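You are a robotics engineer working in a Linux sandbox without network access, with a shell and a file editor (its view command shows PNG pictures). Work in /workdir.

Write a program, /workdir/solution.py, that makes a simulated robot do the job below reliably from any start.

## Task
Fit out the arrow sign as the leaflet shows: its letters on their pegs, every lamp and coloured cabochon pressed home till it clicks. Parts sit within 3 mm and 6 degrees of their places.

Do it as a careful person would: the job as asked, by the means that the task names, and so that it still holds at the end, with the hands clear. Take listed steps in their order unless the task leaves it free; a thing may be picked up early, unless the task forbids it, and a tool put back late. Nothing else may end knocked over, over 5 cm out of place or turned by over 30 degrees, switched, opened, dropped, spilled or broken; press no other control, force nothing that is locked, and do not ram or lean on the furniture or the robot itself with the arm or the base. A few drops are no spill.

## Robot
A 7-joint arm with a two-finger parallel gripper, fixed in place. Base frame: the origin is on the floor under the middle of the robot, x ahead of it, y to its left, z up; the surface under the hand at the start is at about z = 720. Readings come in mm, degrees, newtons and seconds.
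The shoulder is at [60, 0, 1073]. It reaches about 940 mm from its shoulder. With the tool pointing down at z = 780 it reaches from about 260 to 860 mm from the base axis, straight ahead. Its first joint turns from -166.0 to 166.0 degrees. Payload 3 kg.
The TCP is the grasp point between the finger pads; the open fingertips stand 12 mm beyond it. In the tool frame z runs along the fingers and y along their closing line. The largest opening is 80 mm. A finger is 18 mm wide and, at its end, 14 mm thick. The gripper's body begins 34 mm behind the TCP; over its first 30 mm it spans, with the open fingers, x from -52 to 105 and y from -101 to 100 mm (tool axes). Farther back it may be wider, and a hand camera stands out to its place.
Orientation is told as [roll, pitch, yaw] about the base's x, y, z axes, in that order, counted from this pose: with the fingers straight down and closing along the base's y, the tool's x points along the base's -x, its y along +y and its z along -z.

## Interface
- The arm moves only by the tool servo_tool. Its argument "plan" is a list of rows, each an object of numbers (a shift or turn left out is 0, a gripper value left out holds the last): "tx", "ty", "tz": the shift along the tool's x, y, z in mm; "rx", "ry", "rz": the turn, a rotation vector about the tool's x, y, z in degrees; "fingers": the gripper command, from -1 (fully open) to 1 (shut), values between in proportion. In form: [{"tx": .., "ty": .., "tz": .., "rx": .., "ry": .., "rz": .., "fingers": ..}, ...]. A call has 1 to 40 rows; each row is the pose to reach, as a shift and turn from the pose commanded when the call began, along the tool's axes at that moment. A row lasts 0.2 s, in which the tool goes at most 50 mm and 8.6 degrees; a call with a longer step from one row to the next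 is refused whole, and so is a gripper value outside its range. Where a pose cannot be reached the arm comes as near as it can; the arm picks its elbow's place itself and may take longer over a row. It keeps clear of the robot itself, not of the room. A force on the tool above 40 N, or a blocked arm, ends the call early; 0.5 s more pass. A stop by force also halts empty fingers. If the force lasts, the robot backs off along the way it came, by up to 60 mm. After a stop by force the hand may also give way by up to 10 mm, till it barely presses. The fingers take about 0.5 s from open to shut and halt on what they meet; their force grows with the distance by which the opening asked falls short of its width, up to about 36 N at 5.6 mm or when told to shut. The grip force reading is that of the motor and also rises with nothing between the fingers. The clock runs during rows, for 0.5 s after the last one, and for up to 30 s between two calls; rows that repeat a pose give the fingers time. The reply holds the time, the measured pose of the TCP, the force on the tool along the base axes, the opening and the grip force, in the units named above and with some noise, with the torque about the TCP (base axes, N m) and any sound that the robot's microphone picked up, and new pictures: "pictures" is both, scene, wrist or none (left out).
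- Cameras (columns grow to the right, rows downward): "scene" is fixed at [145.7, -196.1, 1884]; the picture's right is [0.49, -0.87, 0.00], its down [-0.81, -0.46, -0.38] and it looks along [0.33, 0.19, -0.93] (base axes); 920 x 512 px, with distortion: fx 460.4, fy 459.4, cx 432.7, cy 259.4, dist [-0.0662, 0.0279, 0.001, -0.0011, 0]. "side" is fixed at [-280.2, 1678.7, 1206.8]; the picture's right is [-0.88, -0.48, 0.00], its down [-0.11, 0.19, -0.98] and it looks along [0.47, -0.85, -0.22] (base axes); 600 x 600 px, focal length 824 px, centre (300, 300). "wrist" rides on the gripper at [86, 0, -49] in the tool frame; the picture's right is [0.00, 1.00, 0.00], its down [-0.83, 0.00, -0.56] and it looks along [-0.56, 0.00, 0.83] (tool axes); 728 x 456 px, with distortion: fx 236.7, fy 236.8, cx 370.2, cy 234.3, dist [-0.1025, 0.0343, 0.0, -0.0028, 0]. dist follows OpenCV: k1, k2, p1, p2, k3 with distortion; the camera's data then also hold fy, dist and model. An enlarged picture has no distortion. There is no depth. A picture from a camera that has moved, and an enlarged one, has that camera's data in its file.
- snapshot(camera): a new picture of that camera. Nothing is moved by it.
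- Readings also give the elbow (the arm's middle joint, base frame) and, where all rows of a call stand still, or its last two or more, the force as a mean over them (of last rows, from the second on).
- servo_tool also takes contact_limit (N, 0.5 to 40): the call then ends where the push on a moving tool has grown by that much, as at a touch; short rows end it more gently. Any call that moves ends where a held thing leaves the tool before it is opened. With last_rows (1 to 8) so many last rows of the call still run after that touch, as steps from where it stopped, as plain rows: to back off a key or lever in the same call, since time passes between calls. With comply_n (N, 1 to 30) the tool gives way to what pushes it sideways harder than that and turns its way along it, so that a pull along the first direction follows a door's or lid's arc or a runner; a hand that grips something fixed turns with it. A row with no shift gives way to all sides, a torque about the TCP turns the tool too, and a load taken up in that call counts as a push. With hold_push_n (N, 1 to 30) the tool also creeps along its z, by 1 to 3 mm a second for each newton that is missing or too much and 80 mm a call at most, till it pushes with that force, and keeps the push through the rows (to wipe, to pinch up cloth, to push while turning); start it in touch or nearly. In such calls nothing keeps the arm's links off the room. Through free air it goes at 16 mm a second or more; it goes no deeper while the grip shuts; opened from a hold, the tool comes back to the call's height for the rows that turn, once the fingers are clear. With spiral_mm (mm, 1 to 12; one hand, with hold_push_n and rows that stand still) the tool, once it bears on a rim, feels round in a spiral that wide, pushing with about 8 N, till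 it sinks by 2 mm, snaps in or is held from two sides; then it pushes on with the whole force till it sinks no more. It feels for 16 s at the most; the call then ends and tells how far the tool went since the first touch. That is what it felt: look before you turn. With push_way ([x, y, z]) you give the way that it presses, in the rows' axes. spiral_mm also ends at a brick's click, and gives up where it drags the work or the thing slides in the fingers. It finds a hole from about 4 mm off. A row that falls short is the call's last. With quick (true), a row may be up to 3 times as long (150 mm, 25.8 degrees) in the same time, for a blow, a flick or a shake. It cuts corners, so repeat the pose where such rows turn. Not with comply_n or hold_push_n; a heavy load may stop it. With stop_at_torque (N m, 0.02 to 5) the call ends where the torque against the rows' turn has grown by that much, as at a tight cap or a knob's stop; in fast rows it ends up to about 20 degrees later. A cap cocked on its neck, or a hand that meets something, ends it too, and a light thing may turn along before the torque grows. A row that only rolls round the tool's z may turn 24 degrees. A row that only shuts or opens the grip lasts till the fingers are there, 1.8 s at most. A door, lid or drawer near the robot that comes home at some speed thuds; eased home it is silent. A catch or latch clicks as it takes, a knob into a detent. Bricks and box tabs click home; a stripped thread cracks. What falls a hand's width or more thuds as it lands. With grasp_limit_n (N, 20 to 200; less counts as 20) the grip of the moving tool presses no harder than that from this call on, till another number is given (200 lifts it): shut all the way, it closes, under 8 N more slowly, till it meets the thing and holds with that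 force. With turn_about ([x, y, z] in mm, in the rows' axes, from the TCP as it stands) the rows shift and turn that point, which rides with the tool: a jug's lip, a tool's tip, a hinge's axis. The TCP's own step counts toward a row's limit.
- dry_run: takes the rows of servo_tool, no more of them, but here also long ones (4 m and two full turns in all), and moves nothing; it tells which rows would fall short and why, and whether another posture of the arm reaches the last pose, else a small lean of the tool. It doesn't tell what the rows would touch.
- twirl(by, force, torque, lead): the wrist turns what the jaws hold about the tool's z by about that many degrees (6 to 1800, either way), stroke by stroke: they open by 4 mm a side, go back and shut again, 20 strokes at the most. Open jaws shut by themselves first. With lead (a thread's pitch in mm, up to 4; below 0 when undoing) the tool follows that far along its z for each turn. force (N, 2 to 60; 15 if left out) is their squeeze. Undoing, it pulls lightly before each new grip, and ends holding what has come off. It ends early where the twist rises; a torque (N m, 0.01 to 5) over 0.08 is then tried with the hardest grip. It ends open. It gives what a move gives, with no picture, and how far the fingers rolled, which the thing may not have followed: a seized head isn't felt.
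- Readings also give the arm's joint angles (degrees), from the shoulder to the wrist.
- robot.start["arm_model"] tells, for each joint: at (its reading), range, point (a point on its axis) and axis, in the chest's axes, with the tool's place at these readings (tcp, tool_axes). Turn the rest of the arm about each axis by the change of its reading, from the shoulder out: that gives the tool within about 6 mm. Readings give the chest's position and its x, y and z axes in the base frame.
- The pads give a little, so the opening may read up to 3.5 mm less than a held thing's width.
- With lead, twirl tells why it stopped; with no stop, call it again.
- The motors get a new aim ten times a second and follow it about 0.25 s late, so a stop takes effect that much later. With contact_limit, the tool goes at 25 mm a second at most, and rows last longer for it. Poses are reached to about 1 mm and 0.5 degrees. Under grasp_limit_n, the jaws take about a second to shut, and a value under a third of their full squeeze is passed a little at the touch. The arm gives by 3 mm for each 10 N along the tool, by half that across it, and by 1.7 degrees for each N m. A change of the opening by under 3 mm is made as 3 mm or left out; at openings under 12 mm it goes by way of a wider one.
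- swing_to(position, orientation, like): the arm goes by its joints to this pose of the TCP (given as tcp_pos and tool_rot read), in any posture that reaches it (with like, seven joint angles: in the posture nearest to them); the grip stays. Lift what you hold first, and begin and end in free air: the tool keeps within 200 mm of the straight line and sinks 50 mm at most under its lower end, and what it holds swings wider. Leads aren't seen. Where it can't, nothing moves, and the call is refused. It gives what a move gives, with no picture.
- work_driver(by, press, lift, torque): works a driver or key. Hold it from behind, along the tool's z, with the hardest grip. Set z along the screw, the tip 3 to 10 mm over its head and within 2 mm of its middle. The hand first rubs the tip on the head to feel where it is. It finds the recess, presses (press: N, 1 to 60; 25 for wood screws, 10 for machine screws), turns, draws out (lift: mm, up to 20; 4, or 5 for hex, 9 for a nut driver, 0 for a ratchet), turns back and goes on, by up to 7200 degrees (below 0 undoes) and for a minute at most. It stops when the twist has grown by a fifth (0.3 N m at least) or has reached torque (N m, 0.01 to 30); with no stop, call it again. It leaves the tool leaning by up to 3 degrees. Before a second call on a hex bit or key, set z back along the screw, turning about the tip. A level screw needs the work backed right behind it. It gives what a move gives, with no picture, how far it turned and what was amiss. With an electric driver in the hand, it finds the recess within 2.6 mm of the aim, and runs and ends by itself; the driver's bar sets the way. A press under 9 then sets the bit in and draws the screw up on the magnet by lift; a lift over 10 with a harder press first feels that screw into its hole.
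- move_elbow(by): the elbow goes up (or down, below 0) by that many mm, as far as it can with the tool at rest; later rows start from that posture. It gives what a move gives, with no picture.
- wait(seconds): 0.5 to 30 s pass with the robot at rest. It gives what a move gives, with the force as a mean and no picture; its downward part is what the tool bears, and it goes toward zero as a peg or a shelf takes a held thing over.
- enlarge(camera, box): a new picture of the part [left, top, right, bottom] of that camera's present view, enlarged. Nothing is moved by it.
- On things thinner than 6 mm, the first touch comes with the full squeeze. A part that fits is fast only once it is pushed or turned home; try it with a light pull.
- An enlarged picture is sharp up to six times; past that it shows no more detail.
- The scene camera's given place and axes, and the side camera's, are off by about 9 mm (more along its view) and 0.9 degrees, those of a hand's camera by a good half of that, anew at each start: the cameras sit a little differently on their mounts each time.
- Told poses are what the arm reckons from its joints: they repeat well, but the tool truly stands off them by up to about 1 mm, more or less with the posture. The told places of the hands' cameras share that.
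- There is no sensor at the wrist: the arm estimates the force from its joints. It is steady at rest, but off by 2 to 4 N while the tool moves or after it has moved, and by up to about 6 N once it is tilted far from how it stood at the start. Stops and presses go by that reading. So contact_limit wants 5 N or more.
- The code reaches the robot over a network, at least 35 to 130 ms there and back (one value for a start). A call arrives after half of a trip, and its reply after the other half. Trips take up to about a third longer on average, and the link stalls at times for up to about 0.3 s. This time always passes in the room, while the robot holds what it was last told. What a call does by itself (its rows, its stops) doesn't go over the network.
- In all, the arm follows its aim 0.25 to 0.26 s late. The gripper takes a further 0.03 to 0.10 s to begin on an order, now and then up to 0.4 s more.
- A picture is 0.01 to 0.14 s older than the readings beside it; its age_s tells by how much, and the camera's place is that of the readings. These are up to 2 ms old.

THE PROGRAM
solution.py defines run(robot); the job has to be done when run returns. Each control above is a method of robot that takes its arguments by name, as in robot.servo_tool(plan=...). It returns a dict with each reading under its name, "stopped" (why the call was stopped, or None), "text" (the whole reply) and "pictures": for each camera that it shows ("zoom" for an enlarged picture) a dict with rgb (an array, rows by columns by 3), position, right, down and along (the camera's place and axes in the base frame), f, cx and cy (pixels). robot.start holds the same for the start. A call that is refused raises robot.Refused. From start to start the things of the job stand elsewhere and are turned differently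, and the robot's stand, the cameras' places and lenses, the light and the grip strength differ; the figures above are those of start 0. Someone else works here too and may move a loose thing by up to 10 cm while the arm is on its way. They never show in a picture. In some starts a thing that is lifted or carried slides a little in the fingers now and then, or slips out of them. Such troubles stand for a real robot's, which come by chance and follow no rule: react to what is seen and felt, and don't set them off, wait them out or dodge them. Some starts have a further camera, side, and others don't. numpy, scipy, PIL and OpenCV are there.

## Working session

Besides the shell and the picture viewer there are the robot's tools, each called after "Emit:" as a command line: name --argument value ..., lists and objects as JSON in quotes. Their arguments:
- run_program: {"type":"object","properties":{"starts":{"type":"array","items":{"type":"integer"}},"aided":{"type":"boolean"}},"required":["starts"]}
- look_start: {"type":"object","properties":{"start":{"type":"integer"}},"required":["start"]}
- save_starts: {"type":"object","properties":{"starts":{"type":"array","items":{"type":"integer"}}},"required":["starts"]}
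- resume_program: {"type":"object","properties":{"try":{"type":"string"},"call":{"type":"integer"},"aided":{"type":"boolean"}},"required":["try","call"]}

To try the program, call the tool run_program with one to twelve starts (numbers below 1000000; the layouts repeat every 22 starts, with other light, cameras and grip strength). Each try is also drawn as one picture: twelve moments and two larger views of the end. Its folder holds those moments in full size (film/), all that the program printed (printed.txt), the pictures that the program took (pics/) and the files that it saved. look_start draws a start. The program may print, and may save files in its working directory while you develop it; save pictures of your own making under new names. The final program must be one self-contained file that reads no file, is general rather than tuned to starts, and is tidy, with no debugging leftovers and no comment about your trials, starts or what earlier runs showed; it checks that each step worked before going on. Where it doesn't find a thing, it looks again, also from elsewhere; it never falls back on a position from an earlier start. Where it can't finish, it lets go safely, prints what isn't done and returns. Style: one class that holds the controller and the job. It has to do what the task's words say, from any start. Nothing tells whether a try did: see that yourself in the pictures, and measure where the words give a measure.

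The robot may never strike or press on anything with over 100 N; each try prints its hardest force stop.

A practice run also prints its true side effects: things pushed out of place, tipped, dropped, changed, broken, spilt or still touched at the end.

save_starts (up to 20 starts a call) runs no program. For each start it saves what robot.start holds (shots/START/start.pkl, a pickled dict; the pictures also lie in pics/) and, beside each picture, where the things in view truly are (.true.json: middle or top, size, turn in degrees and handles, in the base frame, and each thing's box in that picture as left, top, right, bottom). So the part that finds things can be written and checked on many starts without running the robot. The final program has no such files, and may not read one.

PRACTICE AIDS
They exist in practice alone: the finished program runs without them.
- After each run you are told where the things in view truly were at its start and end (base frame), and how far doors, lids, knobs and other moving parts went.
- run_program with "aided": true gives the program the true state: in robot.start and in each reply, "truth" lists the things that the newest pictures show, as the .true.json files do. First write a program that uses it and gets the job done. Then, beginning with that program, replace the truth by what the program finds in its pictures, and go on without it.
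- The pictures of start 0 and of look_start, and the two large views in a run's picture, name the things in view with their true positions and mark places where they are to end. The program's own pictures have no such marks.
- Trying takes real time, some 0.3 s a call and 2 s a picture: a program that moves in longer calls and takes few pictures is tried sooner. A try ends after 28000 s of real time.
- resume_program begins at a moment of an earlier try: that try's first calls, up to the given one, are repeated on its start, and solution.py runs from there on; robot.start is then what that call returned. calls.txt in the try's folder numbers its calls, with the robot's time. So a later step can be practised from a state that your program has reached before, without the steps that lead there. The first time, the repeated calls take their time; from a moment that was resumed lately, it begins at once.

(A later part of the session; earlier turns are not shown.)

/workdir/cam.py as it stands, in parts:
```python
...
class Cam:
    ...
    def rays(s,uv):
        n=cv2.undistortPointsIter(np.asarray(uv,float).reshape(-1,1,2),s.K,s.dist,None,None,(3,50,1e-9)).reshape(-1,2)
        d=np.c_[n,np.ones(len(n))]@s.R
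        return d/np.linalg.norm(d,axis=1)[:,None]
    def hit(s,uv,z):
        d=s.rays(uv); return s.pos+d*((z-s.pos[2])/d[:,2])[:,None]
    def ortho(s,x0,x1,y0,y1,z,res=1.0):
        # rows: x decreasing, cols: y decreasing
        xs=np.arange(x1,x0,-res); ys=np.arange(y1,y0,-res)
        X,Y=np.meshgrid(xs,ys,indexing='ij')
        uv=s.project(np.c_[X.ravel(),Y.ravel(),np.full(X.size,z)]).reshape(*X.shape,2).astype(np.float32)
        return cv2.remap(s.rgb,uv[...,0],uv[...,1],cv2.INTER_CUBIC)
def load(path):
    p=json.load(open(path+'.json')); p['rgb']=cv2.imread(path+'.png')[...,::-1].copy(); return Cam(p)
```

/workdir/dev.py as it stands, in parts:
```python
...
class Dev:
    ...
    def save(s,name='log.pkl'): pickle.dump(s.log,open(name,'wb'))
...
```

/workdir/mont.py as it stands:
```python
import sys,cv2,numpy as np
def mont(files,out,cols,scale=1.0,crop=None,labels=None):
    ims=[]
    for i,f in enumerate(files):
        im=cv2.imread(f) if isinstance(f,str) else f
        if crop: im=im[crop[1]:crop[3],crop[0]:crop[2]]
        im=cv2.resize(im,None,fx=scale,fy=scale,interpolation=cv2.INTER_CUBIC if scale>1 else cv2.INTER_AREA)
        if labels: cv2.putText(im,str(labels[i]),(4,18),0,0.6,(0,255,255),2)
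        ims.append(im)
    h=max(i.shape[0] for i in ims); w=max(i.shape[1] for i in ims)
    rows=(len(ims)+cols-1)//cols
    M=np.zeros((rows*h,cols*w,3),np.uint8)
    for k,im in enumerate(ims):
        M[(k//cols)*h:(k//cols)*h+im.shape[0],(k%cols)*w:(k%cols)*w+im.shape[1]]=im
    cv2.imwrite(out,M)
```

View /workdir/v/b.png

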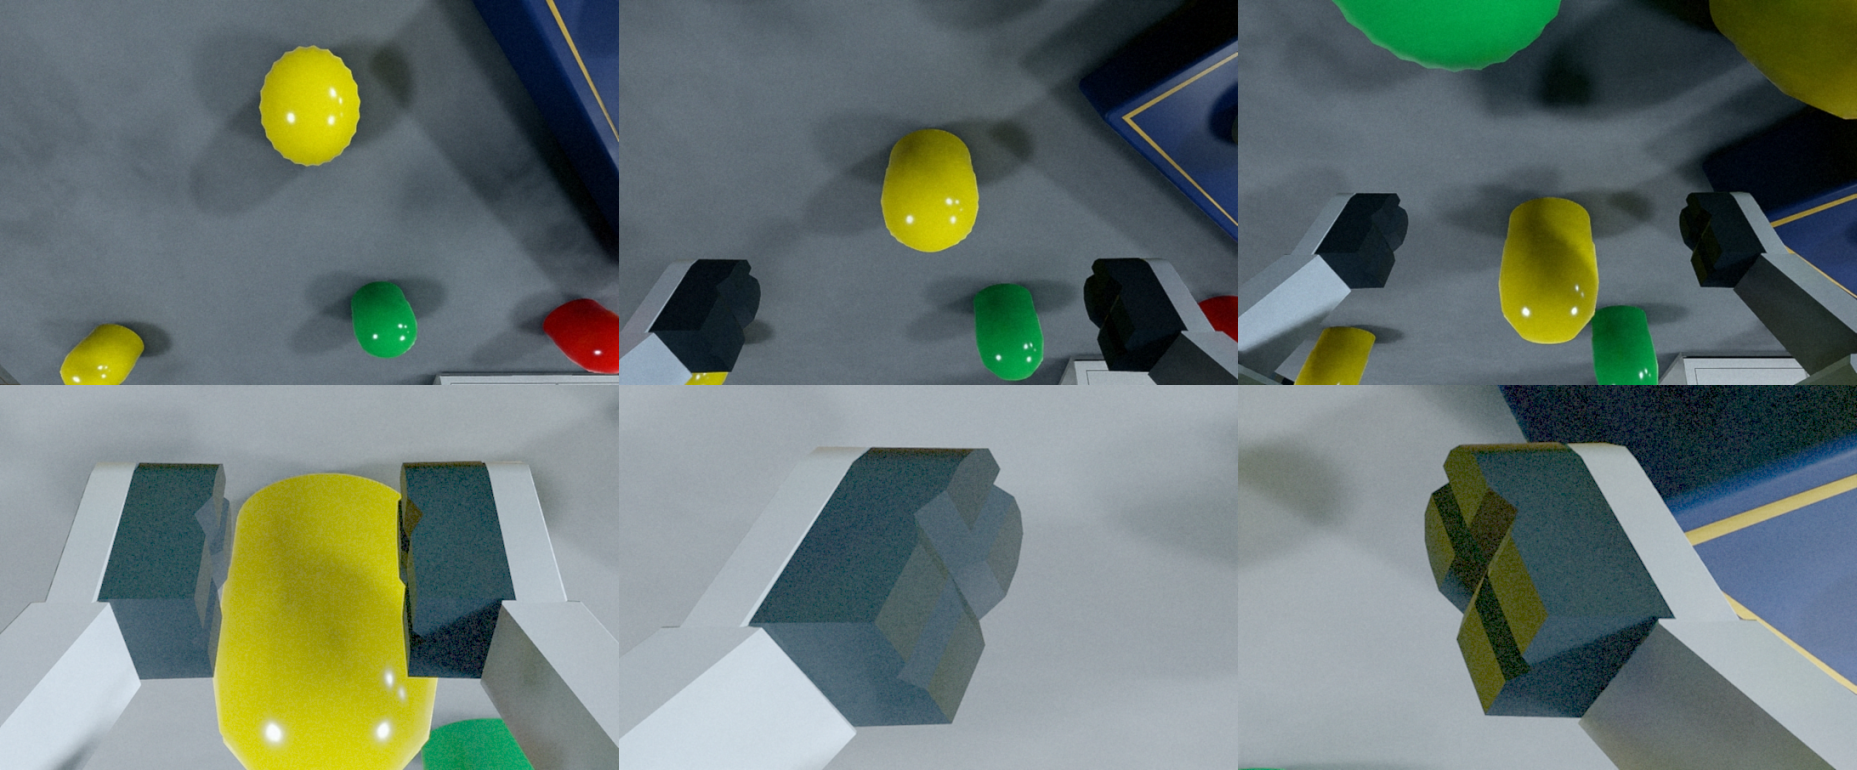

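```bash
cd /workdir; cat > edge.py <<'E'
import numpy as np, cv2, pickle
from scipy.spatial.transform import Rotation as Rot
from scipy.optimize import least_squares
from cam import Cam
def rv(w): return Rot.from_rotvec(w,degrees=True).as_matrix()
def revolve(prof,n=48):
    a=np.arange(n)*2*np.pi/n
    return np.concatenate([np.c_[r*np.cos(a),r*np.sin(a),np.full(n,z)] for r,z in prof])
def shades(rgb):
    f=cv2.GaussianBlur(rgb.astype(np.float32),(0,0),0.8)
    return dict(white=f.min(2),dark=-f.min(2),brass=f[...,0]-f[...,2],chroma=f.max(2)-f.min(2),red=f[...,0],notred=-f[...,0])
def proj(c,P):
    q=(P-c[0])@c[1].T
    return q[:,:2]/np.maximum(q[:,2:],1)*c[2]+c[3], q[:,2]
def samples(uv,kind,step=5):
    if kind=='hull': idx=cv2.convexHull(uv.astype(np.float32),returnPoints=False)[:,0]
    else: idx=np.arange(len(uv))
    a=uv[idx]; b=np.roll(a,-1,0); l=np.linalg.norm(b-a,axis=1)+1e-9
    area=np.sum(a[:,0]*b[:,1]-a[:,1]*b[:,0])
    cum=np.r_[0,np.cumsum(l)]; n=int(np.clip(cum[-1]/step,8,400))
    s=(np.arange(n)+.5)*cum[-1]/n; k=np.searchsorted(cum,s)-1
    t=(s-cum[k])/l[k]; d=(b-a)[k]/l[k,None]
    nr=np.c_[d[:,1],-d[:,0]]*np.sign(area)
    return idx[k],np.roll(idx,-1)[k],t,nr
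def search(img,u,nr,rng,thr=4):
    s=np.arange(-rng-1,rng+1.01,0.5)
    g=(u[:,None]+nr[:,None]*s[None,:,None]).astype(np.float32)
    pr=cv2.remap(img,g[...,0],g[...,1],cv2.INTER_LINEAR,borderMode=cv2.BORDER_REPLICATE)
    gr=pr[:,:-2]-pr[:,2:]; s=s[1:-1]
    k=np.argmax(gr*np.exp(-0.5*(s/rng)**2),1); r=np.arange(len(u))
    for _ in range(2):
        k=np.clip(k,1,len(s)-2); k=k+np.argmax(np.c_[gr[r,k-1],gr[r,k],gr[r,k+1]],1)-1
    ok=(k>1)&(k<len(s)-2); k=np.clip(k,2,len(s)-3)
    a,b,c=gr[r,k-2],gr[r,k],gr[r,k+2]
    off=s[k]+np.clip(0.5*(a-c)/np.minimum(a-2*b+c,-1e-6),-1,1)
    h,w=img.shape
    ok&=(b>thr)&(u[:,0]>3)&(u[:,1]>3)&(u[:,0]<w-4)&(u[:,1]<h-4)
    return off,ok
def fit(pieces,cams,imgs,x,prior,ranges,step=5,draw=None):
    """pieces(x)->[(V,kind,shade,views or None)], cams(x)->[(pos,R,f,c)]"""
    for rng in ranges:
        A=[]; ps=pieces(x); cs=cams(x); off0=np.cumsum([0]+[len(p[0]) for p in ps])
        for vi,c in enumerate(cs):
            I=[];J=[];T=[];N=[];M=[];D=[];PI=[]
            for pi,(V,kind,shade,views) in enumerate(ps):
                if views is not None and vi not in views: continue
                uv,z=proj(c,V)
                if z.min()<15: continue
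                i,j,t,nr=samples(uv,kind,step); 
                zz=1/((1-t)/z[i]+t/z[j]); u=uv[i]*(1-t)[:,None]+uv[j]*t[:,None]; t=t*zz/z[j]
                o,ok=search(imgs[vi][shade],u,nr,max(1.5,rng*c[2]/np.median(z)))
                I+=[i[ok]+off0[pi]];J+=[j[ok]+off0[pi]];T+=[t[ok]];N+=[nr[ok]];M+=[(u+nr*o[:,None])[ok]];D+=[zz[ok]];PI+=[np.full(ok.sum(),pi)]
            A.append([np.concatenate(a) for a in (I,J,T,N,M,D,PI)] if I else None)
        def res(x):
            V=np.concatenate([p[0] for p in pieces(x)]); out=[]
            for a,c in zip(A,cams(x)):
                if a is None: continue
                i,j,t,n,m,z,_=a
                out.append(((proj(c,V[i]*(1-t)[:,None]+V[j]*t[:,None])[0]-m)*n).sum(1))
            return np.concatenate(out)
        for it in range(3):
            r=res(x); p=prior(x); E=np.eye(len(x))*1e-3
            Jm=np.array([(res(x+e)-r) for e in E]).T*1e3; Jp=np.array([(prior(x+e)-p) for e in E]).T*1e3
            for _ in range(4):
                rr=r if _==0 else r+Jm@dx
                sc=max(0.4,1.5*np.median(np.abs(rr))); w=1/(1+(rr/sc)**2)**2/ max(sc,1)**2
                H=(Jm.T*w)@Jm+Jp.T@Jp; dx=-np.linalg.solve(H,(Jm.T*w)@r+Jp.T@p)
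            x=x+dx
    r=res(x); print('n',len(r),'med',np.median(np.abs(r)).round(3))
    return x,np.sqrt(np.diag(np.linalg.inv(H))),A,r
def overlay(rgb,c,ps,vi=None):
    im=rgb[...,::-1].copy()
    for V,kind,sh,views in ps:
        if views is not None and vi not in views: continue
        uv,z=proj(c,V)
        if z.min()<15: continue
        if kind=='hull': uv=cv2.convexHull(uv.astype(np.float32))[:,0]
        cv2.polylines(im,[np.round(np.clip(uv,-9999,9999)*16).astype(np.int32)],True,(0,0,255),1,cv2.LINE_AA,4)
    return im
def camof(p,cal,d=np.zeros(6),half=0):
    c=Cam(p); pos=c.pos+c.R.T@cal[:3]+d[:3]; R=rv(cal[3:6])@c.R@rv(d[3:]).T
    return pos,R,p['f'],np.array([p['cx'],p['cy']])-half
E
cat > ba1.py <<'E'
from edge import *
from mont import mont
L=[l for l in pickle.load(open('runs/005_start0/log.pkl','rb'))[:20] if l['box']]
L6=pickle.load(open('runs/006_start0/log.pkl','rb'))
L+=[L6[i] for i in (15,17,19)]
imgs=[shades(l['pic']['rgb']) for l in L]
cal=np.load('cal0.npy')
names='x y z yaw half  u1 u2 v  h1 h2  R H ch rt rin rb'.split()
x0=np.array([455.7,206,764-16,-90,0, 89,178,69.8, 262.5,336, 17,16,1.2,15.5,7.5,17])
def pieces(x):
    X,Y,Z,yaw,half,u1,u2,v,h1,h2,R,H,ch,rt,rin,rb=x[6:22]
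    M=rv([0,0,yaw]); o=np.array([X,Y,Z]); out=[]
    for u,vv in [(0,v),(u1,v),(u2,v),(0,-v),(u1,-v),(u2,-v),(h1,0),(h2,0)]:
        out.append(((revolve([(rb,0),(R,H-ch),(rt,H)])+[u,vv,0])@M.T+o,'hull','white',None))
        out.append(((revolve([(rin,H)])+[u,vv,0])@M.T+o,'loop','dark',None))
    return out
def cams(x): return [camof(l['pic'],x[:6],x[22+6*i:28+6*i],x[10]) for i,l in enumerate(L)]
x=np.r_[cal,x0,np.zeros(6*len(L))]; xi=x.copy()
sg=np.r_[[20]*6,[20,20,20,5,1]+[10]*7+[1,1,1,1],np.tile([.4,.4,.4,.05,.05,.05],len(L))]
x,sd,A,r=fit(pieces,cams,imgs,x,lambda x:(x-xi)/sg*3,[4,3,2,1,.7,.5,.4])
print(x[:6].round(2),sd[:6].round(2)); print(dict(zip(names,x[6:22].round(2).tolist()))); print(x[22:].reshape(-1,6).round(2))
np.save('x1.npy',x)
mont([overlay(L[i]['pic']['rgb'],cams(x)[i],pieces(x)) for i in (0,4,10,11)],'v/a.png',2)
E
time python3 ba1.py
```

```text
n 3203 med 0.158
[ 3.2   2.9  15.64  0.52 -0.05 -0.15] [0.09 0.16 0.17 0.03 0.03 0.03]
{'x': 455.98, 'y': 205.74, 'z': 750.44, 'yaw': -90.03, 'half': 0.24, 'u1': 88.96, 'u2': 177.92, 'v': 69.97, 'h1': 262.89, 'h2': 336.79, 'R': 16.07, 'H': 13.13, 'ch': 1.1, 'rt': 15.36, 'rin': 6.48, 'rb': 16.03}
[[-0.21  0.03 -0.09  0.    0.01 -0.  ]
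 [-0.16  0.02 -0.12  0.    0.01 -0.01]
 [-0.08  0.02 -0.04  0.    0.01 -0.  ]
 [-0.11  0.18  0.01  0.01  0.01 -0.01]
 [ 0.04 -0.13  0.02 -0.01  0.   -0.01]
 [ 0.15 -0.23  0.13 -0.01 -0.01 -0.01]
 [ 0.25  0.19  0.03  0.01 -0.01  0.01]
 [ 0.02  0.04  0.2  -0.   -0.    0.02]
 [ 0.13  0.04 -0.04  0.   -0.    0.  ]
 [ 0.12 -0.13  0.09 -0.01 -0.01  0.01]
 [-0.07 -0.08 -0.15  0.    0.   -0.  ]
 [-0.    0.11 -0.03  0.    0.    0.  ]
 [-0.07 -0.07 -0.   -0.    0.   -0.  ]]
real	0m5.334s
user	0m7.308s
sys	0m0.351s
```

View /workdir/v/a.png

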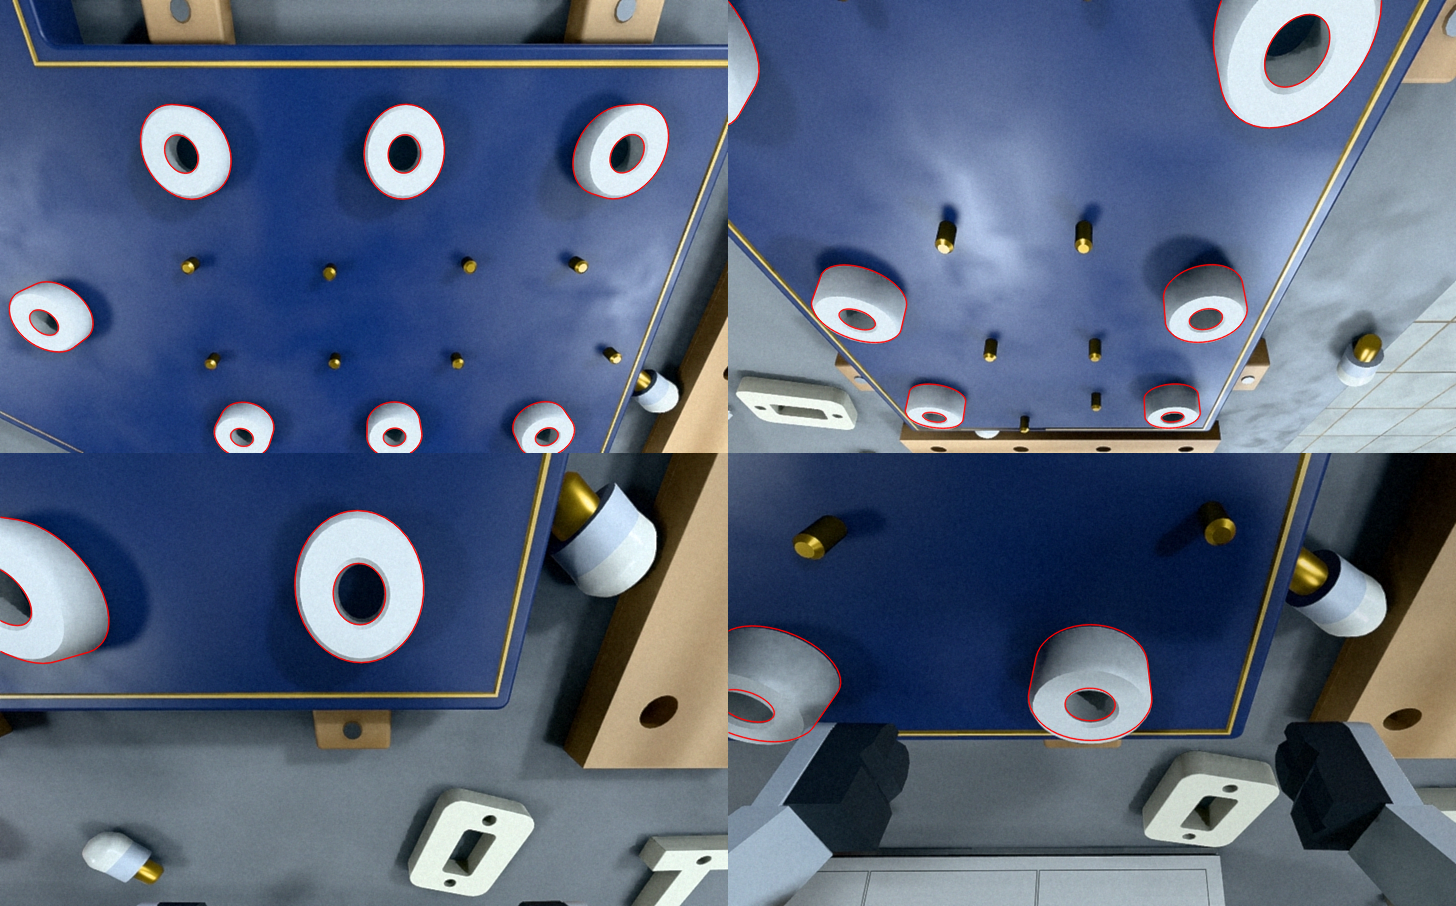

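```bash
cd /workdir; cat > ba2.py <<'E'
from edge import *
from mont import mont
L=[l for l in pickle.load(open('runs/005_start0/log.pkl','rb'))[:20] if l['box']]
L6=pickle.load(open('runs/006_start0/log.pkl','rb'))
L+=[L6[i] for i in (15,17,19,14,16,18)]
imgs=[shades(l['pic']['rgb']) for l in L]
x1=np.load('x1.npy')
c=Cam(L[0]['pic']); cc=camof(L[0]['pic'],x1[:6]); c.pos,c.R=cc[0],cc[1]
pg=c.hit([[581,266],[614,356],[470,266],[458,361],[329,273],[334,362],[188,266],[211,362]],760)
pg=(pg-[456,205.74,750])@rv([0,0,-90]); print(pg.round(1))
names='x y z yaw half  u1 u2 v  h1 h2  R H ch rt rin zin pr ph pch prt'.split()
x0=np.r_[456,205.74,750,-90,0.25, 89,178,70, 263,337, 16,14,1.5,14.8,6.2,13, 3,11,1.2,1.8,pg[:,:2].ravel()]
n=6+len(x0)
def pieces(x):
    X,Y,Z,yaw,half,u1,u2,v,h1,h2,R,H,ch,rt,rin,zin,pr,ph,pch,prt=x[6:26]
    M=rv([0,0,yaw]); o=np.array([X,Y,Z]); out=[]
    for u,vv in [(0,v),(u1,v),(u2,v),(0,-v),(u1,-v),(u2,-v),(h1,0),(h2,0)]:
        out.append(((revolve([(R,0),(R,H-ch),(rt,H)])+[u,vv,0])@M.T+o,'hull','white',None))
    for u,vv in x[26:n].reshape(-1,2):
        out.append(((revolve([(pr,0),(pr,ph-pch),(prt,ph)],24)+[u,vv,0])@M.T+o,'hull','brass',None))
    return out
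def cams(x): return [camof(l['pic'],x[:6],x[n+6*i:n+6+6*i],x[10]) for i,l in enumerate(L)]
x=np.r_[x1[:6],x0,np.zeros(6*len(L))]; xi=x.copy()
sg=np.r_[[20]*6,[20,20,20,5,1]+[10]*7+[1,1,1,1,2,5,1,1]+[5]*16,np.tile([.4,.4,.4,.05,.05,.05],len(L))]
x,sd,A,r=fit(pieces,cams,imgs,x,lambda x:(x-xi)/sg*3,[2,1.5,1,.7,.5,.4,.3])
print(x[:6].round(2),sd[:6].round(2)); print(dict(zip(names,x[6:26].round(2).tolist()))); print(x[26:n].reshape(-1,2).round(2).tolist())
np.save('x2.npy',x)
mont([overlay(L[i]['pic']['rgb'],cams(x)[i],pieces(x)) for i in (11,13,14,15)],'v/a.png',2)
def cal(l):
    c=Cam(l['pic']); cc=camof(l['pic'],x[:6]); c.pos,c.R=cc[0],cc[1]; return c
L5=pickle.load(open('runs/005_start0/log.pkl','rb'))
c=cal(L5[0]); o=np.array([456,205.74,750]); M=rv([0,0,-90])
print('gold',((c.hit([[198,49],[558,53],[492,250],[266,255],[80,176]],750.5)-o)@M).round(1).tolist())
print('outline',((c.hit([[204,39],[567,42],[495,255],[73,175],[271,279]],750)-o)@M).round(1).tolist())
# rack: triangulate
def tri(a):
    A=np.zeros((3,3));b=np.zeros(3)
    for c,uv in a:
        d=c.rays([uv])[0];Q=np.eye(3)-np.outer(d,d);A+=Q;b+=Q@c.pos
    return np.linalg.solve(A,b)
c1=cal(L5[20]); 
for a,b in [((585,143),(318,73)),((639,143),(433,74)),((555,206),(331,205)),((598,205),(417,205)),((533,253),(339,284)),((566,252),(407,284)),((511,265),(317,303)),((574,265),(429,304))]:
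    print(((tri([(c,a),(c1,b)])-o)@M).round(1))
im=cal(L5[0]).ortho(290,610,-220,420,750,0.5); cv2.imwrite('v/b.png',im[...,::-1])
E
time python3 ba2.py
```

```text
[[  4.7 -25.4  10. ]
 [-25.3  20.5  10. ]
 [ 56.3 -25.5  10. ]
 [ 56.4  23.2  10. ]
 [122.  -22.4  10. ]
 [122.   23.6  10. ]
 [187.2 -25.7  10. ]
 [187.1  23.5  10. ]]
n 3648 med 0.162
[ 3.220e+00  2.810e+00  1.588e+01  4.700e-01  1.000e-02 -1.500e-01] [0.08 0.16 0.17 0.03 0.03 0.02]
{'x': 456.06, 'y': 205.73, 'z': 750.48, 'yaw': -90.04, 'half': 0.62, 'u1': 88.96, 'u2': 177.88, 'v': 69.95, 'h1': 262.76, 'h2': 336.61, 'R': 16.05, 'H': 14.01, 'ch': 2.02, 'rt': 14.61, 'rin': 6.2, 'zin': 13.0, 'pr': 2.81, 'ph': 10.0, 'pch': 1.26, 'prt': 1.87}
[[3.96, -25.05], [-27.04, 21.87], [55.9, -24.93], [56.0, 24.92], [121.91, -22.0], [121.87, 24.97], [187.86, -25.04], [187.86, 24.95]]
gold [[231.7, -99.7, 0.5], [-43.7, -98.2, 0.5], [-45.5, 95.1, 0.5], [228.1, 101.8, 0.5], [393.7, -0.7, 0.5]]
outline [[225.0, -105.5, 0.0], [-47.7, -104.6, 0.0], [-52.2, 103.5, 0.0], [400.1, -1.5, 0.0], [232.5, 143.3, 0.0]]
[-112.3  -30.4  -11.7]
[-166.4  -30.5  -11. ]
[-112.4   40.4  -12.4]
[-166.    39.1  -11.8]
[-112.4  109.8  -11.4]
[-167.3  114.6  -17.2]
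[-91.1 133.6 -13.2]
[-188.1  135.8  -13.5]
real	0m8.034s
user	0m10.222s
sys	0m0.415s
```

View /workdir/v/a.png

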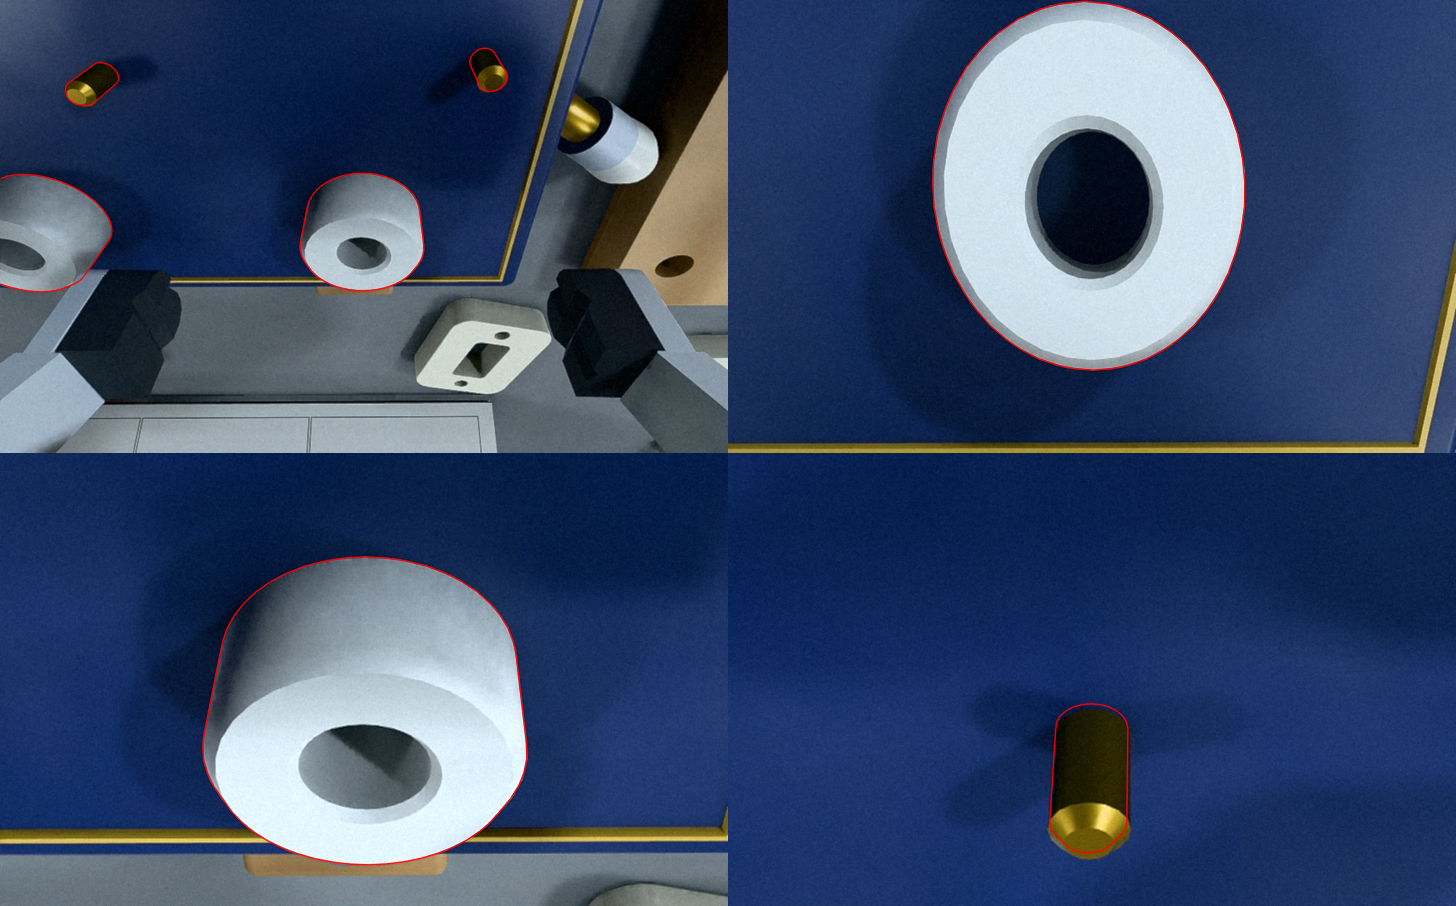

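```bash
cd /workdir; cat > ba3.py <<'E'
from edge import *
from mont import mont
L6=pickle.load(open('runs/006_start0/log.pkl','rb'))
cal=np.load('x2.npy')[:6]
outs=[]
def run(idx,pieces,x0,sg,names,ranges=[6,4,3,2,1,.7,.5,.4,.3,.3]):
    L=[L6[i] for i in idx]; imgs=[shades(l['pic']['rgb']) for l in L]; n=len(x0)
    cams=lambda x:[camof(l['pic'],cal,np.r_[x[n+3*(i//2):n+3+3*(i//2)],0,0,0],0.5) for i,l in enumerate(L)]
    x=np.r_[x0,np.zeros(3*(len(L)//2))]; xi=x.copy(); sg=np.r_[sg,np.full(len(x)-n,0.1)]
    x,sd,A,r=fit(pieces,cams,imgs,x,lambda x:(x-xi)/sg*3,ranges)
    print(dict(zip(names.split(),x[:n].round(2).tolist())),x[n:].round(2))
    for i in range(0,len(L),2)[:2]: outs.append(overlay(L[i]['pic']['rgb'],cams(x)[i],pieces(x)))
def rr(w,h,r,n=6):
    P=[]
    for k,(sx,sy) in enumerate([(1,1),(-1,1),(-1,-1),(1,-1)]):
        a=np.radians(90*k+np.linspace(0,90,n)); P.append(np.c_[sx*(w-r)+r*np.cos(a),sy*(h-r)+r*np.sin(a)])
    return np.concatenate(P)
def place(P,x): 
    P=np.array(P,float)
    if P.shape[1]==2: P=np.c_[P,np.zeros(len(P))]
    return P@rv([0,0,x[3]]).T+x[:3]
hole=lambda r,a,b:revolve([(r,0)],24)+[a,b,0]
def T(x):
    w,h,s,b,r,h1,h2=x[4:11]
    return [(place([(w,h),(-w,h),(-w,b),(-s,b),(-s,-h),(s,-h),(s,b),(w,b)],x),'loop','white',None),(place(hole(r,0,h1),x),'loop','dark',None),(place(hole(r,0,h2),x),'loop','dark',None)]
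run([4,5,6,7],T,[678,393,732,91,25,33,8,17,3.4,25,-22],[9,9,9,9]+[2]*7,'x y z yaw w h s b r h1 h2')
def O(x):
    w,h,r0,wi,hi,ri,r,h1=x[4:12]
    return [(place(rr(w,h,r0),x),'loop','white',None),(place(rr(wi,hi,ri),x),'loop','dark',None),(place(hole(r,0,h1),x),'loop','dark',None),(place(hole(r,0,-h1),x),'loop','dark',None)]
run([8,9,10,11],O,[648,260,732,74,25,33,10,9,17,3,3.4,25],[9,9,9,9]+[2]*8,'x y z yaw w h r0 wi hi ri r h1',[2,1,.7,.5,.4,.3,.3])
def LL(x):
    w,h,s,b,r=x[4:9]
    return [(place([(-w,h),(-w,-h),(w,-h),(w,b),(s,b),(s,h)],x),'loop','white',None),(place(hole(r,14,-25),x),'loop','dark',None),(place(hole(r,-17,22),x),'loop','dark',None)]
run([12,13],LL,[803,452,732,-48,25,33,-9,-17,3.4],[9,9,.5,9]+[2]*5,'x y z yaw w h s b r',[3,2,1,.7,.5,.4,.3,.3])
def lamp(x):
    M=rv([0,0,x[3]])@rv([0,x[4],0]); pr,pl,pc,pcz,cr,cl,br,bl,r2,l2,r3,l3,l4=x[5:18]
    f=lambda pr:revolve(pr)@M.T+x[:3]
    return [(f([(pr-pc,-pl),(pr,-pl+pcz),(pr,0)]),'hull','brass',None),(f([(cr,0),(cr,cl)]),'hull','white',None),(f([(cr,cl),(br,bl),(r2,l2),(r3,l3),(0,l4)]),'hull','white',None)]
run([0,1,2,3],lamp,[499,458,730,101,88,6,12,1.5,2,10,11,10.5,17,8.5,22,4.5,26,27],[9,9,9,9,3]+[2]*13,'x y z yaw tilt pr pl pc pcz cr cl br bl r2 l2 r3 l3 l4',[4,3,2,1,.7,.5,.4,.3,.3])
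def cab(x):
    r0,r1,z1,z2,r3,z3,r4,z4,r5,z5,z6=x[3:14]
    return [(revolve([(r0,0),(r0,z1)])+x[:3],'hull','chroma',None),(revolve([(r1,z1),(r1,z2),(r3,z3),(r4,z4),(r5,z5),(0,z6)])+x[:3],'hull','chroma',None)]
run([20,21,22,23,24,25],cab,[501,-264,720,20,21.3,14,28,18,39,13,44,7,47,48],[9,9,3]+[2]*11,'x y z r0 r1 z1 z2 r3 z3 r4 z4 r5 z5 z6',[3,2,1,.7,.5,.4,.3,.3])
mont(outs,'v/a.png',3,0.85)
E
time python3 ba3.py
```

```text
n 790 med 0.159
{'x': 679.49, 'y': 393.9, 'z': 732.37, 'yaw': 91.19, 'w': 25.02, 'h': 33.03, 's': 8.02, 'b': 17.06, 'r': 3.6, 'h1': 25.06, 'h2': -22.12} [-0.   -0.07  0.    0.    0.07 -0.  ]
n 1003 med 0.196
{'x': 649.15, 'y': 260.52, 'z': 732.95, 'yaw': 74.3, 'w': 24.9, 'h': 32.93, 'r0': 9.16, 'wi': 9.07, 'hi': 17.02, 'ri': 3.03, 'r': 3.59, 'h1': 24.95} [-0.    0.03  0.01  0.   -0.03 -0.01]
n 360 med 0.115
{'x': 804.85, 'y': 453.23, 'z': 732.03, 'yaw': -47.64, 'w': 25.06, 'h': 33.11, 's': -9.04, 'b': -17.17, 'r': 3.58} [-0. -0. -0.]
n 721 med 0.202
{'x': 499.84, 'y': 458.93, 'z': 730.8, 'yaw': 87.59, 'tilt': 87.88, 'pr': 5.88, 'pl': 11.96, 'pc': 1.21, 'pcz': 1.96, 'cr': 10.02, 'cl': 11.06, 'br': 10.8, 'bl': 17.87, 'r2': 8.72, 'l2': 22.33, 'r3': 5.15, 'l3': 25.98, 'l4': 27.1} [-0.    0.04  0.    0.   -0.04 -0.  ]
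n 733 med 0.338
{'x': 502.03, 'y': -263.25, 'z': 720.77, 'r0': 20.96, 'r1': 21.93, 'z1': 13.97, 'z2': 27.79, 'r3': 19.16, 'z3': 39.55, 'r4': 13.26, 'z4': 45.07, 'r5': 7.0, 'z5': 47.0, 'z6': 48.0} [-0.   -0.01  0.    0.    0.02  0.    0.   -0.02 -0.  ]
real	0m2.996s
user	0m3.033s
sys	0m0.148s
```

View /workdir/v/a.png

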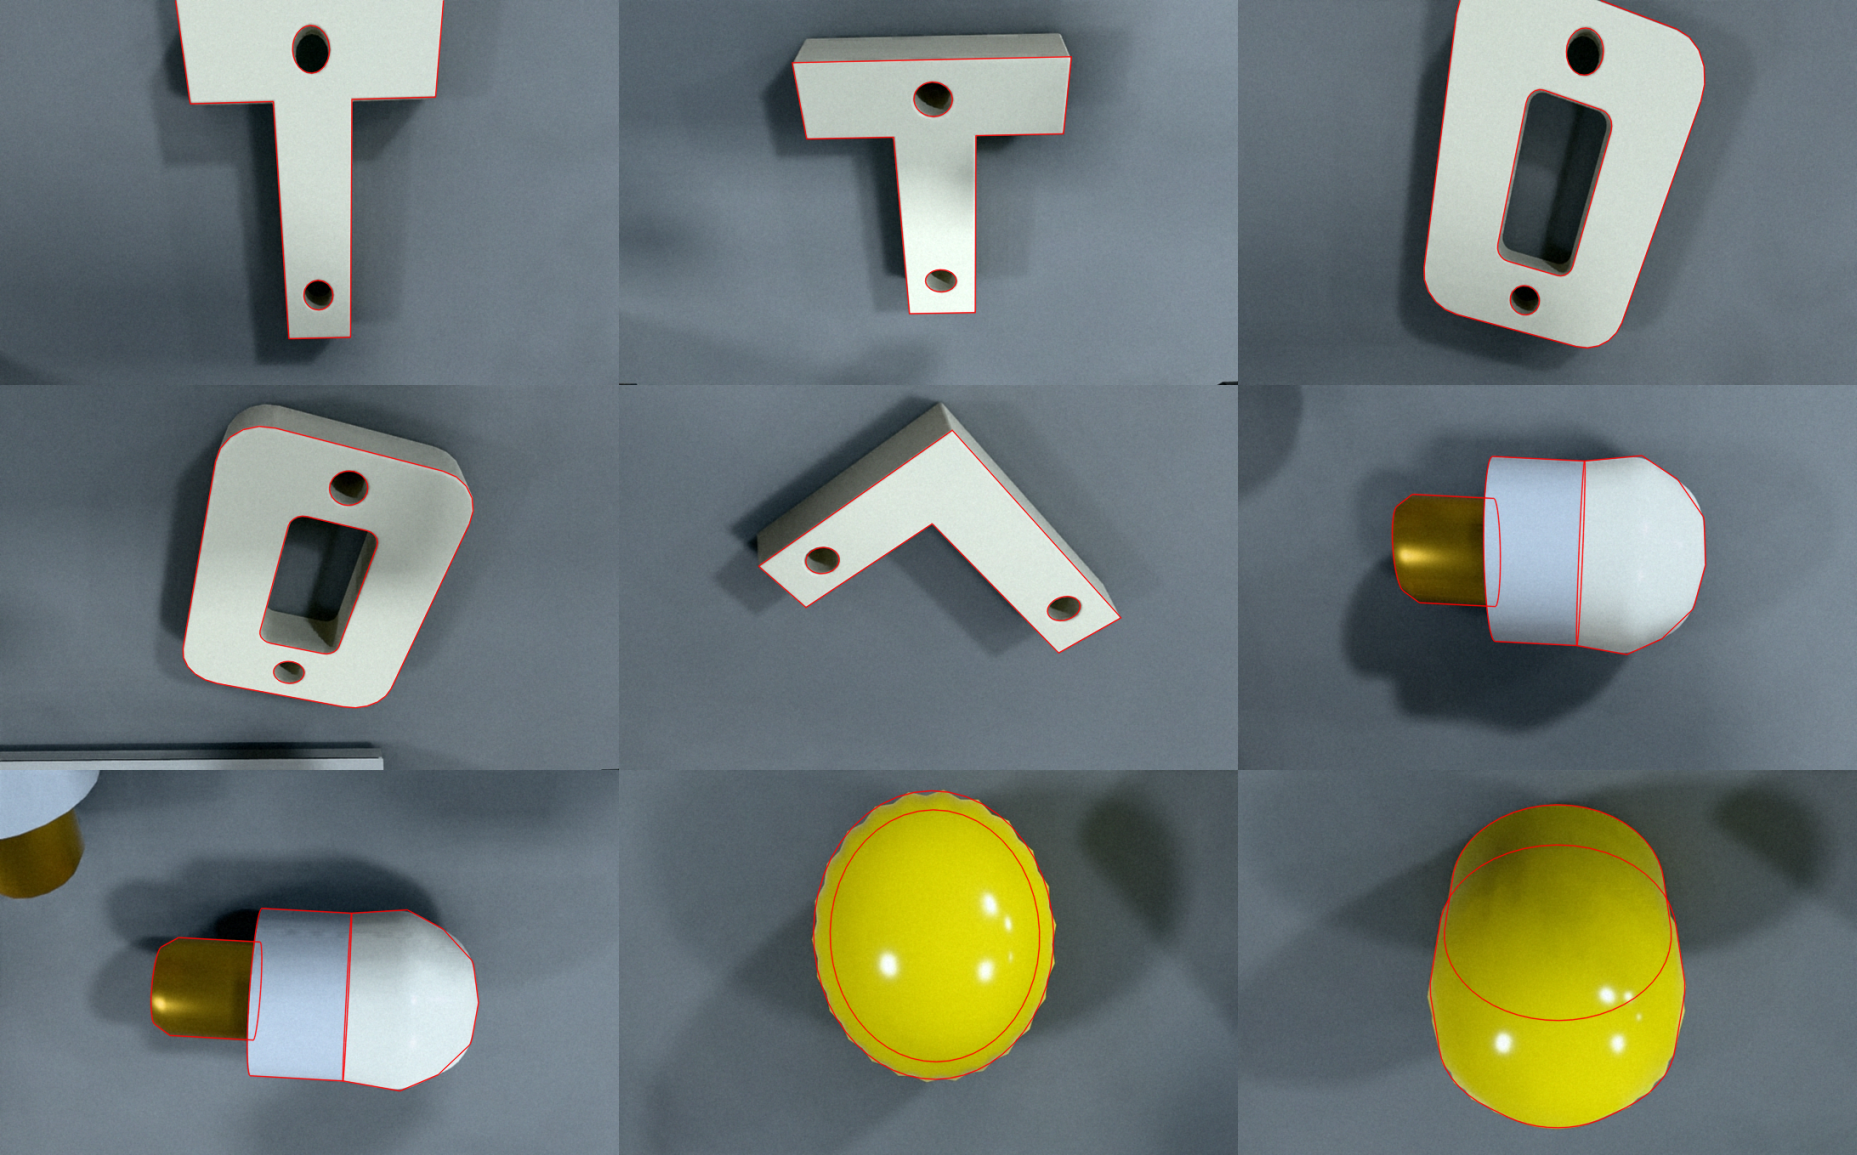

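```bash
cd /workdir; cat > kin.py <<'E'
import numpy as np, pickle
from scipy.spatial.transform import Rotation as Rot
R0=np.diag([-1.,1,-1])
def rv(w): return Rot.from_rotvec(w,degrees=True).as_matrix()
def hand(yaw,tilt=0): return rv([0,0,yaw])@R0@rv([0,tilt,0])
class Arm:
    def __init__(s,start):
        m=start['arm_model']; c=np.array(start['chest position']); A=np.array(start['chest axes']).T
        s.at=np.array(m['at']); s.lo,s.hi=np.array(m['range']).T
        s.pt=np.array(m['point'])@A.T+c; ax=np.array(m['axis'])@A.T; s.ax=ax/np.linalg.norm(ax,axis=1)[:,None]
        s.tcp=A@np.array(m['tcp'])+c; u,_,vt=np.linalg.svd(A@np.array(m['tool_axes']).T); s.R=u@vt
        s.K=np.array([[[0,-z,y],[z,0,-x],[-y,x,0]] for x,y,z in s.ax]); s.K2=s.K@s.K
    def fk(s,q):
        q=np.atleast_2d(q); a=np.radians(q-s.at)[...,None,None]
        E=np.eye(3)+np.sin(a)*s.K+(1-np.cos(a))*s.K2
        R=np.tile(np.eye(3),(len(q),1,1)); t=np.zeros((len(q),3)); P=[];X=[]
        for j in range(7):
            p=R@s.pt[j]+t; P.append(p); X.append(R@s.ax[j])
            R=R@E[:,j]; t=p-R@s.pt[j]
        return R@s.tcp+t,R@s.R,np.stack(P,1),np.stack(X,1)
    def ik(s,p,R,q,n=40,margin=3,home=None):
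        q=np.array(np.atleast_2d(q),float)
        mid=(s.lo+s.hi)/2; half=(s.hi-s.lo)/2
        for it in range(n):
            t,Q,P,X=s.fk(q)
            e=np.c_[(p-t)/200,Rot.from_matrix(R@Q.transpose(0,2,1)).as_rotvec()]
            J=np.concatenate([np.cross(X,t[:,None]-P)/200,X],2).transpose(0,2,1)
            d=(q-mid)/half
            w=1/(1+30*d**16); Jw=J*w[:,None]
            Ji=Jw.transpose(0,2,1)@np.linalg.inv(Jw@J.transpose(0,2,1)+1e-3*np.eye(6))
            g=-(d**7*0.6+np.radians(q)*[0,0,.1,0,.03,0,0]) if it<n-8 else 0*d
            dq=g+(Ji@(e-(J@g[...,None])[...,0])[...,None])[...,0]
            dq*=np.minimum(1,0.4/np.abs(dq).max(1,initial=1e-9))[:,None]
            q=np.clip(q+np.degrees(dq),s.lo+margin,s.hi-margin)
        t,Q,P,X=s.fk(q)
        err=np.linalg.norm(p-t,axis=-1)+200*Rot.from_matrix(R@Q.transpose(0,2,1)).magnitude()
        return q,err
E
cat > lay.py <<'E'
from cam import *
from kin import *
import json
from scipy import ndimage as ni
SOCK=np.array([(0,70),(89,70),(178,70),(0,-70),(89,-70),(178,-70),(263,0),(337,0)],float)
s0=pickle.load(open('shots/0/start.pkl','rb')); arm=Arm(s0)
for l in pickle.load(open('runs/005_start0/log.pkl','rb'))[::6]:
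    t,R,_,_=arm.fk(l['q']); print((t[0]-l['p']).round(1),Rot.from_matrix(R[0]@l['R'].T).as_rotvec(degrees=True).round(2))
out={}
for i in range(40):
    c=load(f'shots/{i}/pics/000_scene'); T=json.load(open(f'shots/{i}/pics/000_scene.true.json'))['things']
    # correct camera by the true boxes
    obj=np.array([t['centre'] for t in T]); uv=np.array([[(t['box'][0]+t['box'][2])/2,(t['box'][1]+t['box'][3])/2] for t in T])-.5
    r0=cv2.Rodrigues(c.R)[0]; ok,r,t=cv2.solvePnP(obj,uv,c.K,c.dist,r0.copy(),(-c.R@c.pos)[:,None].copy(),True)
    c.R=cv2.Rodrigues(r)[0]; c.pos=(-c.R.T@t)[:,0]
    im=c.rgb.astype(float); blue=(im[...,2]>1.6*im[...,0]+8)&(im[...,2]>1.25*im[...,1])
    lab,n=ni.label(blue); k=np.argmax(np.bincount(lab.ravel())[1:])+1; m=lab==k
    holes=ni.binary_fill_holes(m)&~m; lab,n=ni.label(ni.binary_fill_holes(holes))
    C=np.array([ni.center_of_mass(lab==j)[::-1] for j in range(1,n+1) if (lab==j).sum()>45]); 
    if len(C)<4: continue
    P=c.hit(C,760)[:,:2]; best=(-1,)
    for a in np.arange(-180,0,1.):
        M=rv([0,0,a])[:2,:2]; S=SOCK@M.T
        for p in P:
            for sidx in range(8):
                o=p-S[sidx]; d=np.linalg.norm(P[:,None]-(S+o),axis=2).min(1); sc=np.maximum(0,1-(d/10)**2).sum()
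                if sc>best[0]: best=(sc,a,o)
    sat=(im.max(2)-im.min(2)>0.6*im.max(2))&(im.max(2)>80)&(im[...,2]<0.8*im.max(2))
    lab,n=ni.label(ni.binary_opening(sat,iterations=3)); cab=[]
    for j in range(1,n+1):
        ar=(lab==j).sum(); p=c.hit([ni.center_of_mass(lab==j)[::-1]],745)[0]; a=ar*(np.linalg.norm(p-c.pos)/c.K[0,0])**2
        uvs=(p[:2]-best[2])@rv([0,0,best[1]])[:2,:2]
        if 900<a<2600 and 50<uvs[0]<800 and -260<uvs[1]<430: cab.append(p)
    if i%22 not in out or (len(cab),best[0])>(len(out[i%22]['cab']),out[i%22]['sc']): out[i%22]=dict(sc=best[0],yaw=best[1],o=best[2],cab=np.array(cab),T=T)
sh=np.array([60,0])
for i in range(22):
    if i not in out: print(i,'none'); continue
    o=out[i]; M=rv([0,0,o['yaw']])[:2,:2]
    d=sorted([(int(np.hypot(*(np.array(t['centre'][:2])-sh))),t['name'][:3]) for t in o['T'] if t['name']!='cabochon']+[(int(np.hypot(*(p[:2]-sh))),'cab') for p in o['cab']])
    print(i,round(o['sc'],1),o['yaw'],o['o'].round(),'shoulder uv',((sh-o['o'])@M).round(),len(o['cab']),d[:2],d[-4:])
pickle.dump(out,open('lay.pkl','wb'))
E
time python3 lay.py
```

```text
[ 0.2 -0.5  0.4] [ 0.02 -0.06  0.04]
[ 0.6 -0.1  0.6] [ 0.07 -0.11 -0.  ]
[0.2 0.3 0.3] [ 0.05 -0.11 -0.03]
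[-0.6  0.1 -0. ] [-0.01  0.03  0.03]Traceback (most recent call last):
  File "/workdir/lay.py", line 13, in <module>
    obj=np.array([t['centre'] for t in T]); uv=np.array([[(t['box'][0]+t['box'][2])/2,(t['box'][1]+t['box'][3])/2] for t in T])-.5
                                                           ~^^^^^^^
KeyError: 'box'

real	0m1.157s
user	0m1.119s
sys	0m0.123s
```

```bash
cd /workdir; sed -i "s/    obj=np.array(\[t\['centre'\] for t in T\]); uv=\(.*\) for t in T\])-.5/    TB=[t for t in T if 'box' in t and min(t['box'])>1 and t['box'][3]<510]; obj=np.array([t['centre'] for t in TB]); uv=\1 for t in TB])-.5/" lay.py; time python3 lay.py; python3 -c "
import json
for i in range(40):
    T=json.load(open(f'shots/{i}/pics/000_scene.true.json'))['things']
    n=[t['name'] for t in T if 'box' not in t]
    if n: print(i,n)
"
```

```text
[ 0.2 -0.5  0.4] [ 0.02 -0.06  0.04]
[ 0.6 -0.1  0.6] [ 0.07 -0.11 -0.  ]
[0.2 0.3 0.3] [ 0.05 -0.11 -0.03]
[-0.6  0.1 -0. ] [-0.01  0.03  0.03]
0 2.0 -21.0 [1660. -627.] shoulder uv [-1718.    12.] 0 [(287, 'plu'), (487, 'plu')] [(710, 'plu'), (732, 'cro'), (754, 'rou'), (869, 'ang')]
1 7.0 -90.0 [454. 105.] shoulder uv [ 105. -394.] 4 [(239, 'plu'), (292, 'plu')] [(699, 'rou'), (716, 'cab'), (756, 'plu'), (801, 'cab')]
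2 2.7 -124.0 [1523. -407.] shoulder uv [  480. -1440.] 0 [(248, 'plu'), (348, 'plu')] [(682, 'plu'), (724, 'cro'), (775, 'plu'), (822, 'ang')]
3 2.7 -82.0 [1492. -635.] shoulder uv [ -829. -1330.] 0 [(202, 'plu'), (272, 'plu')] [(603, 'plu'), (629, 'plu'), (697, 'cro'), (725, 'ang')]
4 none
5 7.0 -45.0 [317. 467.] shoulder uv [ 148. -512.] 8 [(358, 'rou'), (387, 'cab')] [(751, 'cab'), (756, 'cab'), (766, 'plu'), (775, 'cab')]
6 7.9 -90.0 [456.   6.] shoulder uv [   6. -396.] 6 [(253, 'plu'), (257, 'plu')] [(632, 'plu'), (768, 'cab'), (778, 'ang'), (798, 'cab')]
7 7.2 -45.0 [319. 465.] shoulder uv [ 146. -512.] 8 [(371, 'plu'), (395, 'plu')] [(771, 'cab'), (795, 'plu'), (831, 'ang'), (838, 'cro')]
8 7.0 -90.0 [405. 255.] shoulder uv [ 255. -345.] 8 [(262, 'cab'), (285, 'plu')] [(710, 'cab'), (741, 'plu'), (745, 'cro'), (776, 'ang')]
9 2.6 -121.0 [1774. -729.] shoulder uv [  258. -1844.] 0 [(185, 'plu'), (307, 'rou')] [(542, 'plu'), (552, 'plu'), (645, 'cro'), (726, 'ang')]
10 8.0 -45.0 [320. 536.] shoulder uv [ 196. -563.] 8 [(400, 'plu'), (428, 'cab')] [(761, 'plu'), (814, 'rou'), (840, 'plu'), (852, 'cab')]
11 7.0 -90.0 [555. 156.] shoulder uv [ 156. -495.] 8 [(362, 'rou'), (431, 'plu')] [(758, 'cab'), (780, 'plu'), (804, 'cab'), (856, 'ang')]
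12 8.0 -90.0 [555. 205.] shoulder uv [ 205. -495.] 8 [(555, 'cab'), (592, 'plu')] [(794, 'plu'), (814, 'ang'), (870, 'plu'), (872, 'cro')]
13 7.0 -45.0 [390. 396.] shoulder uv [  46. -513.] 8 [(383, 'plu'), (389, 'plu')] [(798, 'cab'), (800, 'cab'), (828, 'plu'), (892, 'cab')]
14 2.9 -162.0 [1721. -501.] shoulder uv [1425. -990.] 0 [(290, 'plu'), (318, 'plu')] [(657, 'plu'), (738, 'plu'), (787, 'cro'), (822, 'ang')]
15 8.0 -45.0 [389. 395.] shoulder uv [  47. -512.] 8 [(386, 'plu'), (395, 'plu')] [(778, 'ang'), (809, 'cro'), (869, 'plu'), (885, 'cab')]
16 7.0 -90.0 [506.  55.] shoulder uv [  55. -446.] 8 [(275, 'plu'), (305, 'plu')] [(764, 'cab'), (805, 'ang'), (805, 'cab'), (834, 'plu')]
17 8.0 -90.0 [454. -94.] shoulder uv [ -94. -394.] 8 [(240, 'plu'), (292, 'rou')] [(756, 'cab'), (767, 'cab'), (817, 'cab'), (878, 'cab')]
18 none
19 7.9 -45.0 [388. 396.] shoulder uv [  48. -512.] 8 [(356, 'plu'), (365, 'plu')] [(789, 'cab'), (795, 'rou'), (796, 'plu'), (807, 'plu')]
20 2.6 -74.0 [1441. -658.] shoulder uv [-1013. -1146.] 0 [(345, 'rou'), (387, 'plu')] [(724, 'plu'), (781, 'plu'), (807, 'plu'), (838, 'cro')]
21 none
2 ['plug-in lamp', 'plug-in lamp']
5 ['plug-in lamp', 'plug-in lamp']
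8 ['cabochon']
9 ['plug-in lamp']
11 ['round letter', 'plug-in lamp']
20 ['round letter', 'plug-in lamp', 'plug-in lamp']
22 ['cabochon']
23 ['cabochon', 'cabochon']
24 ['plug-in lamp']
26 ['cabochon']
29 ['plug-in lamp']
30 ['plug-in lamp']
31 ['round letter']
34 ['cabochon']
real	0m12.907s
user	0m12.977s
sys	0m0.092s
```

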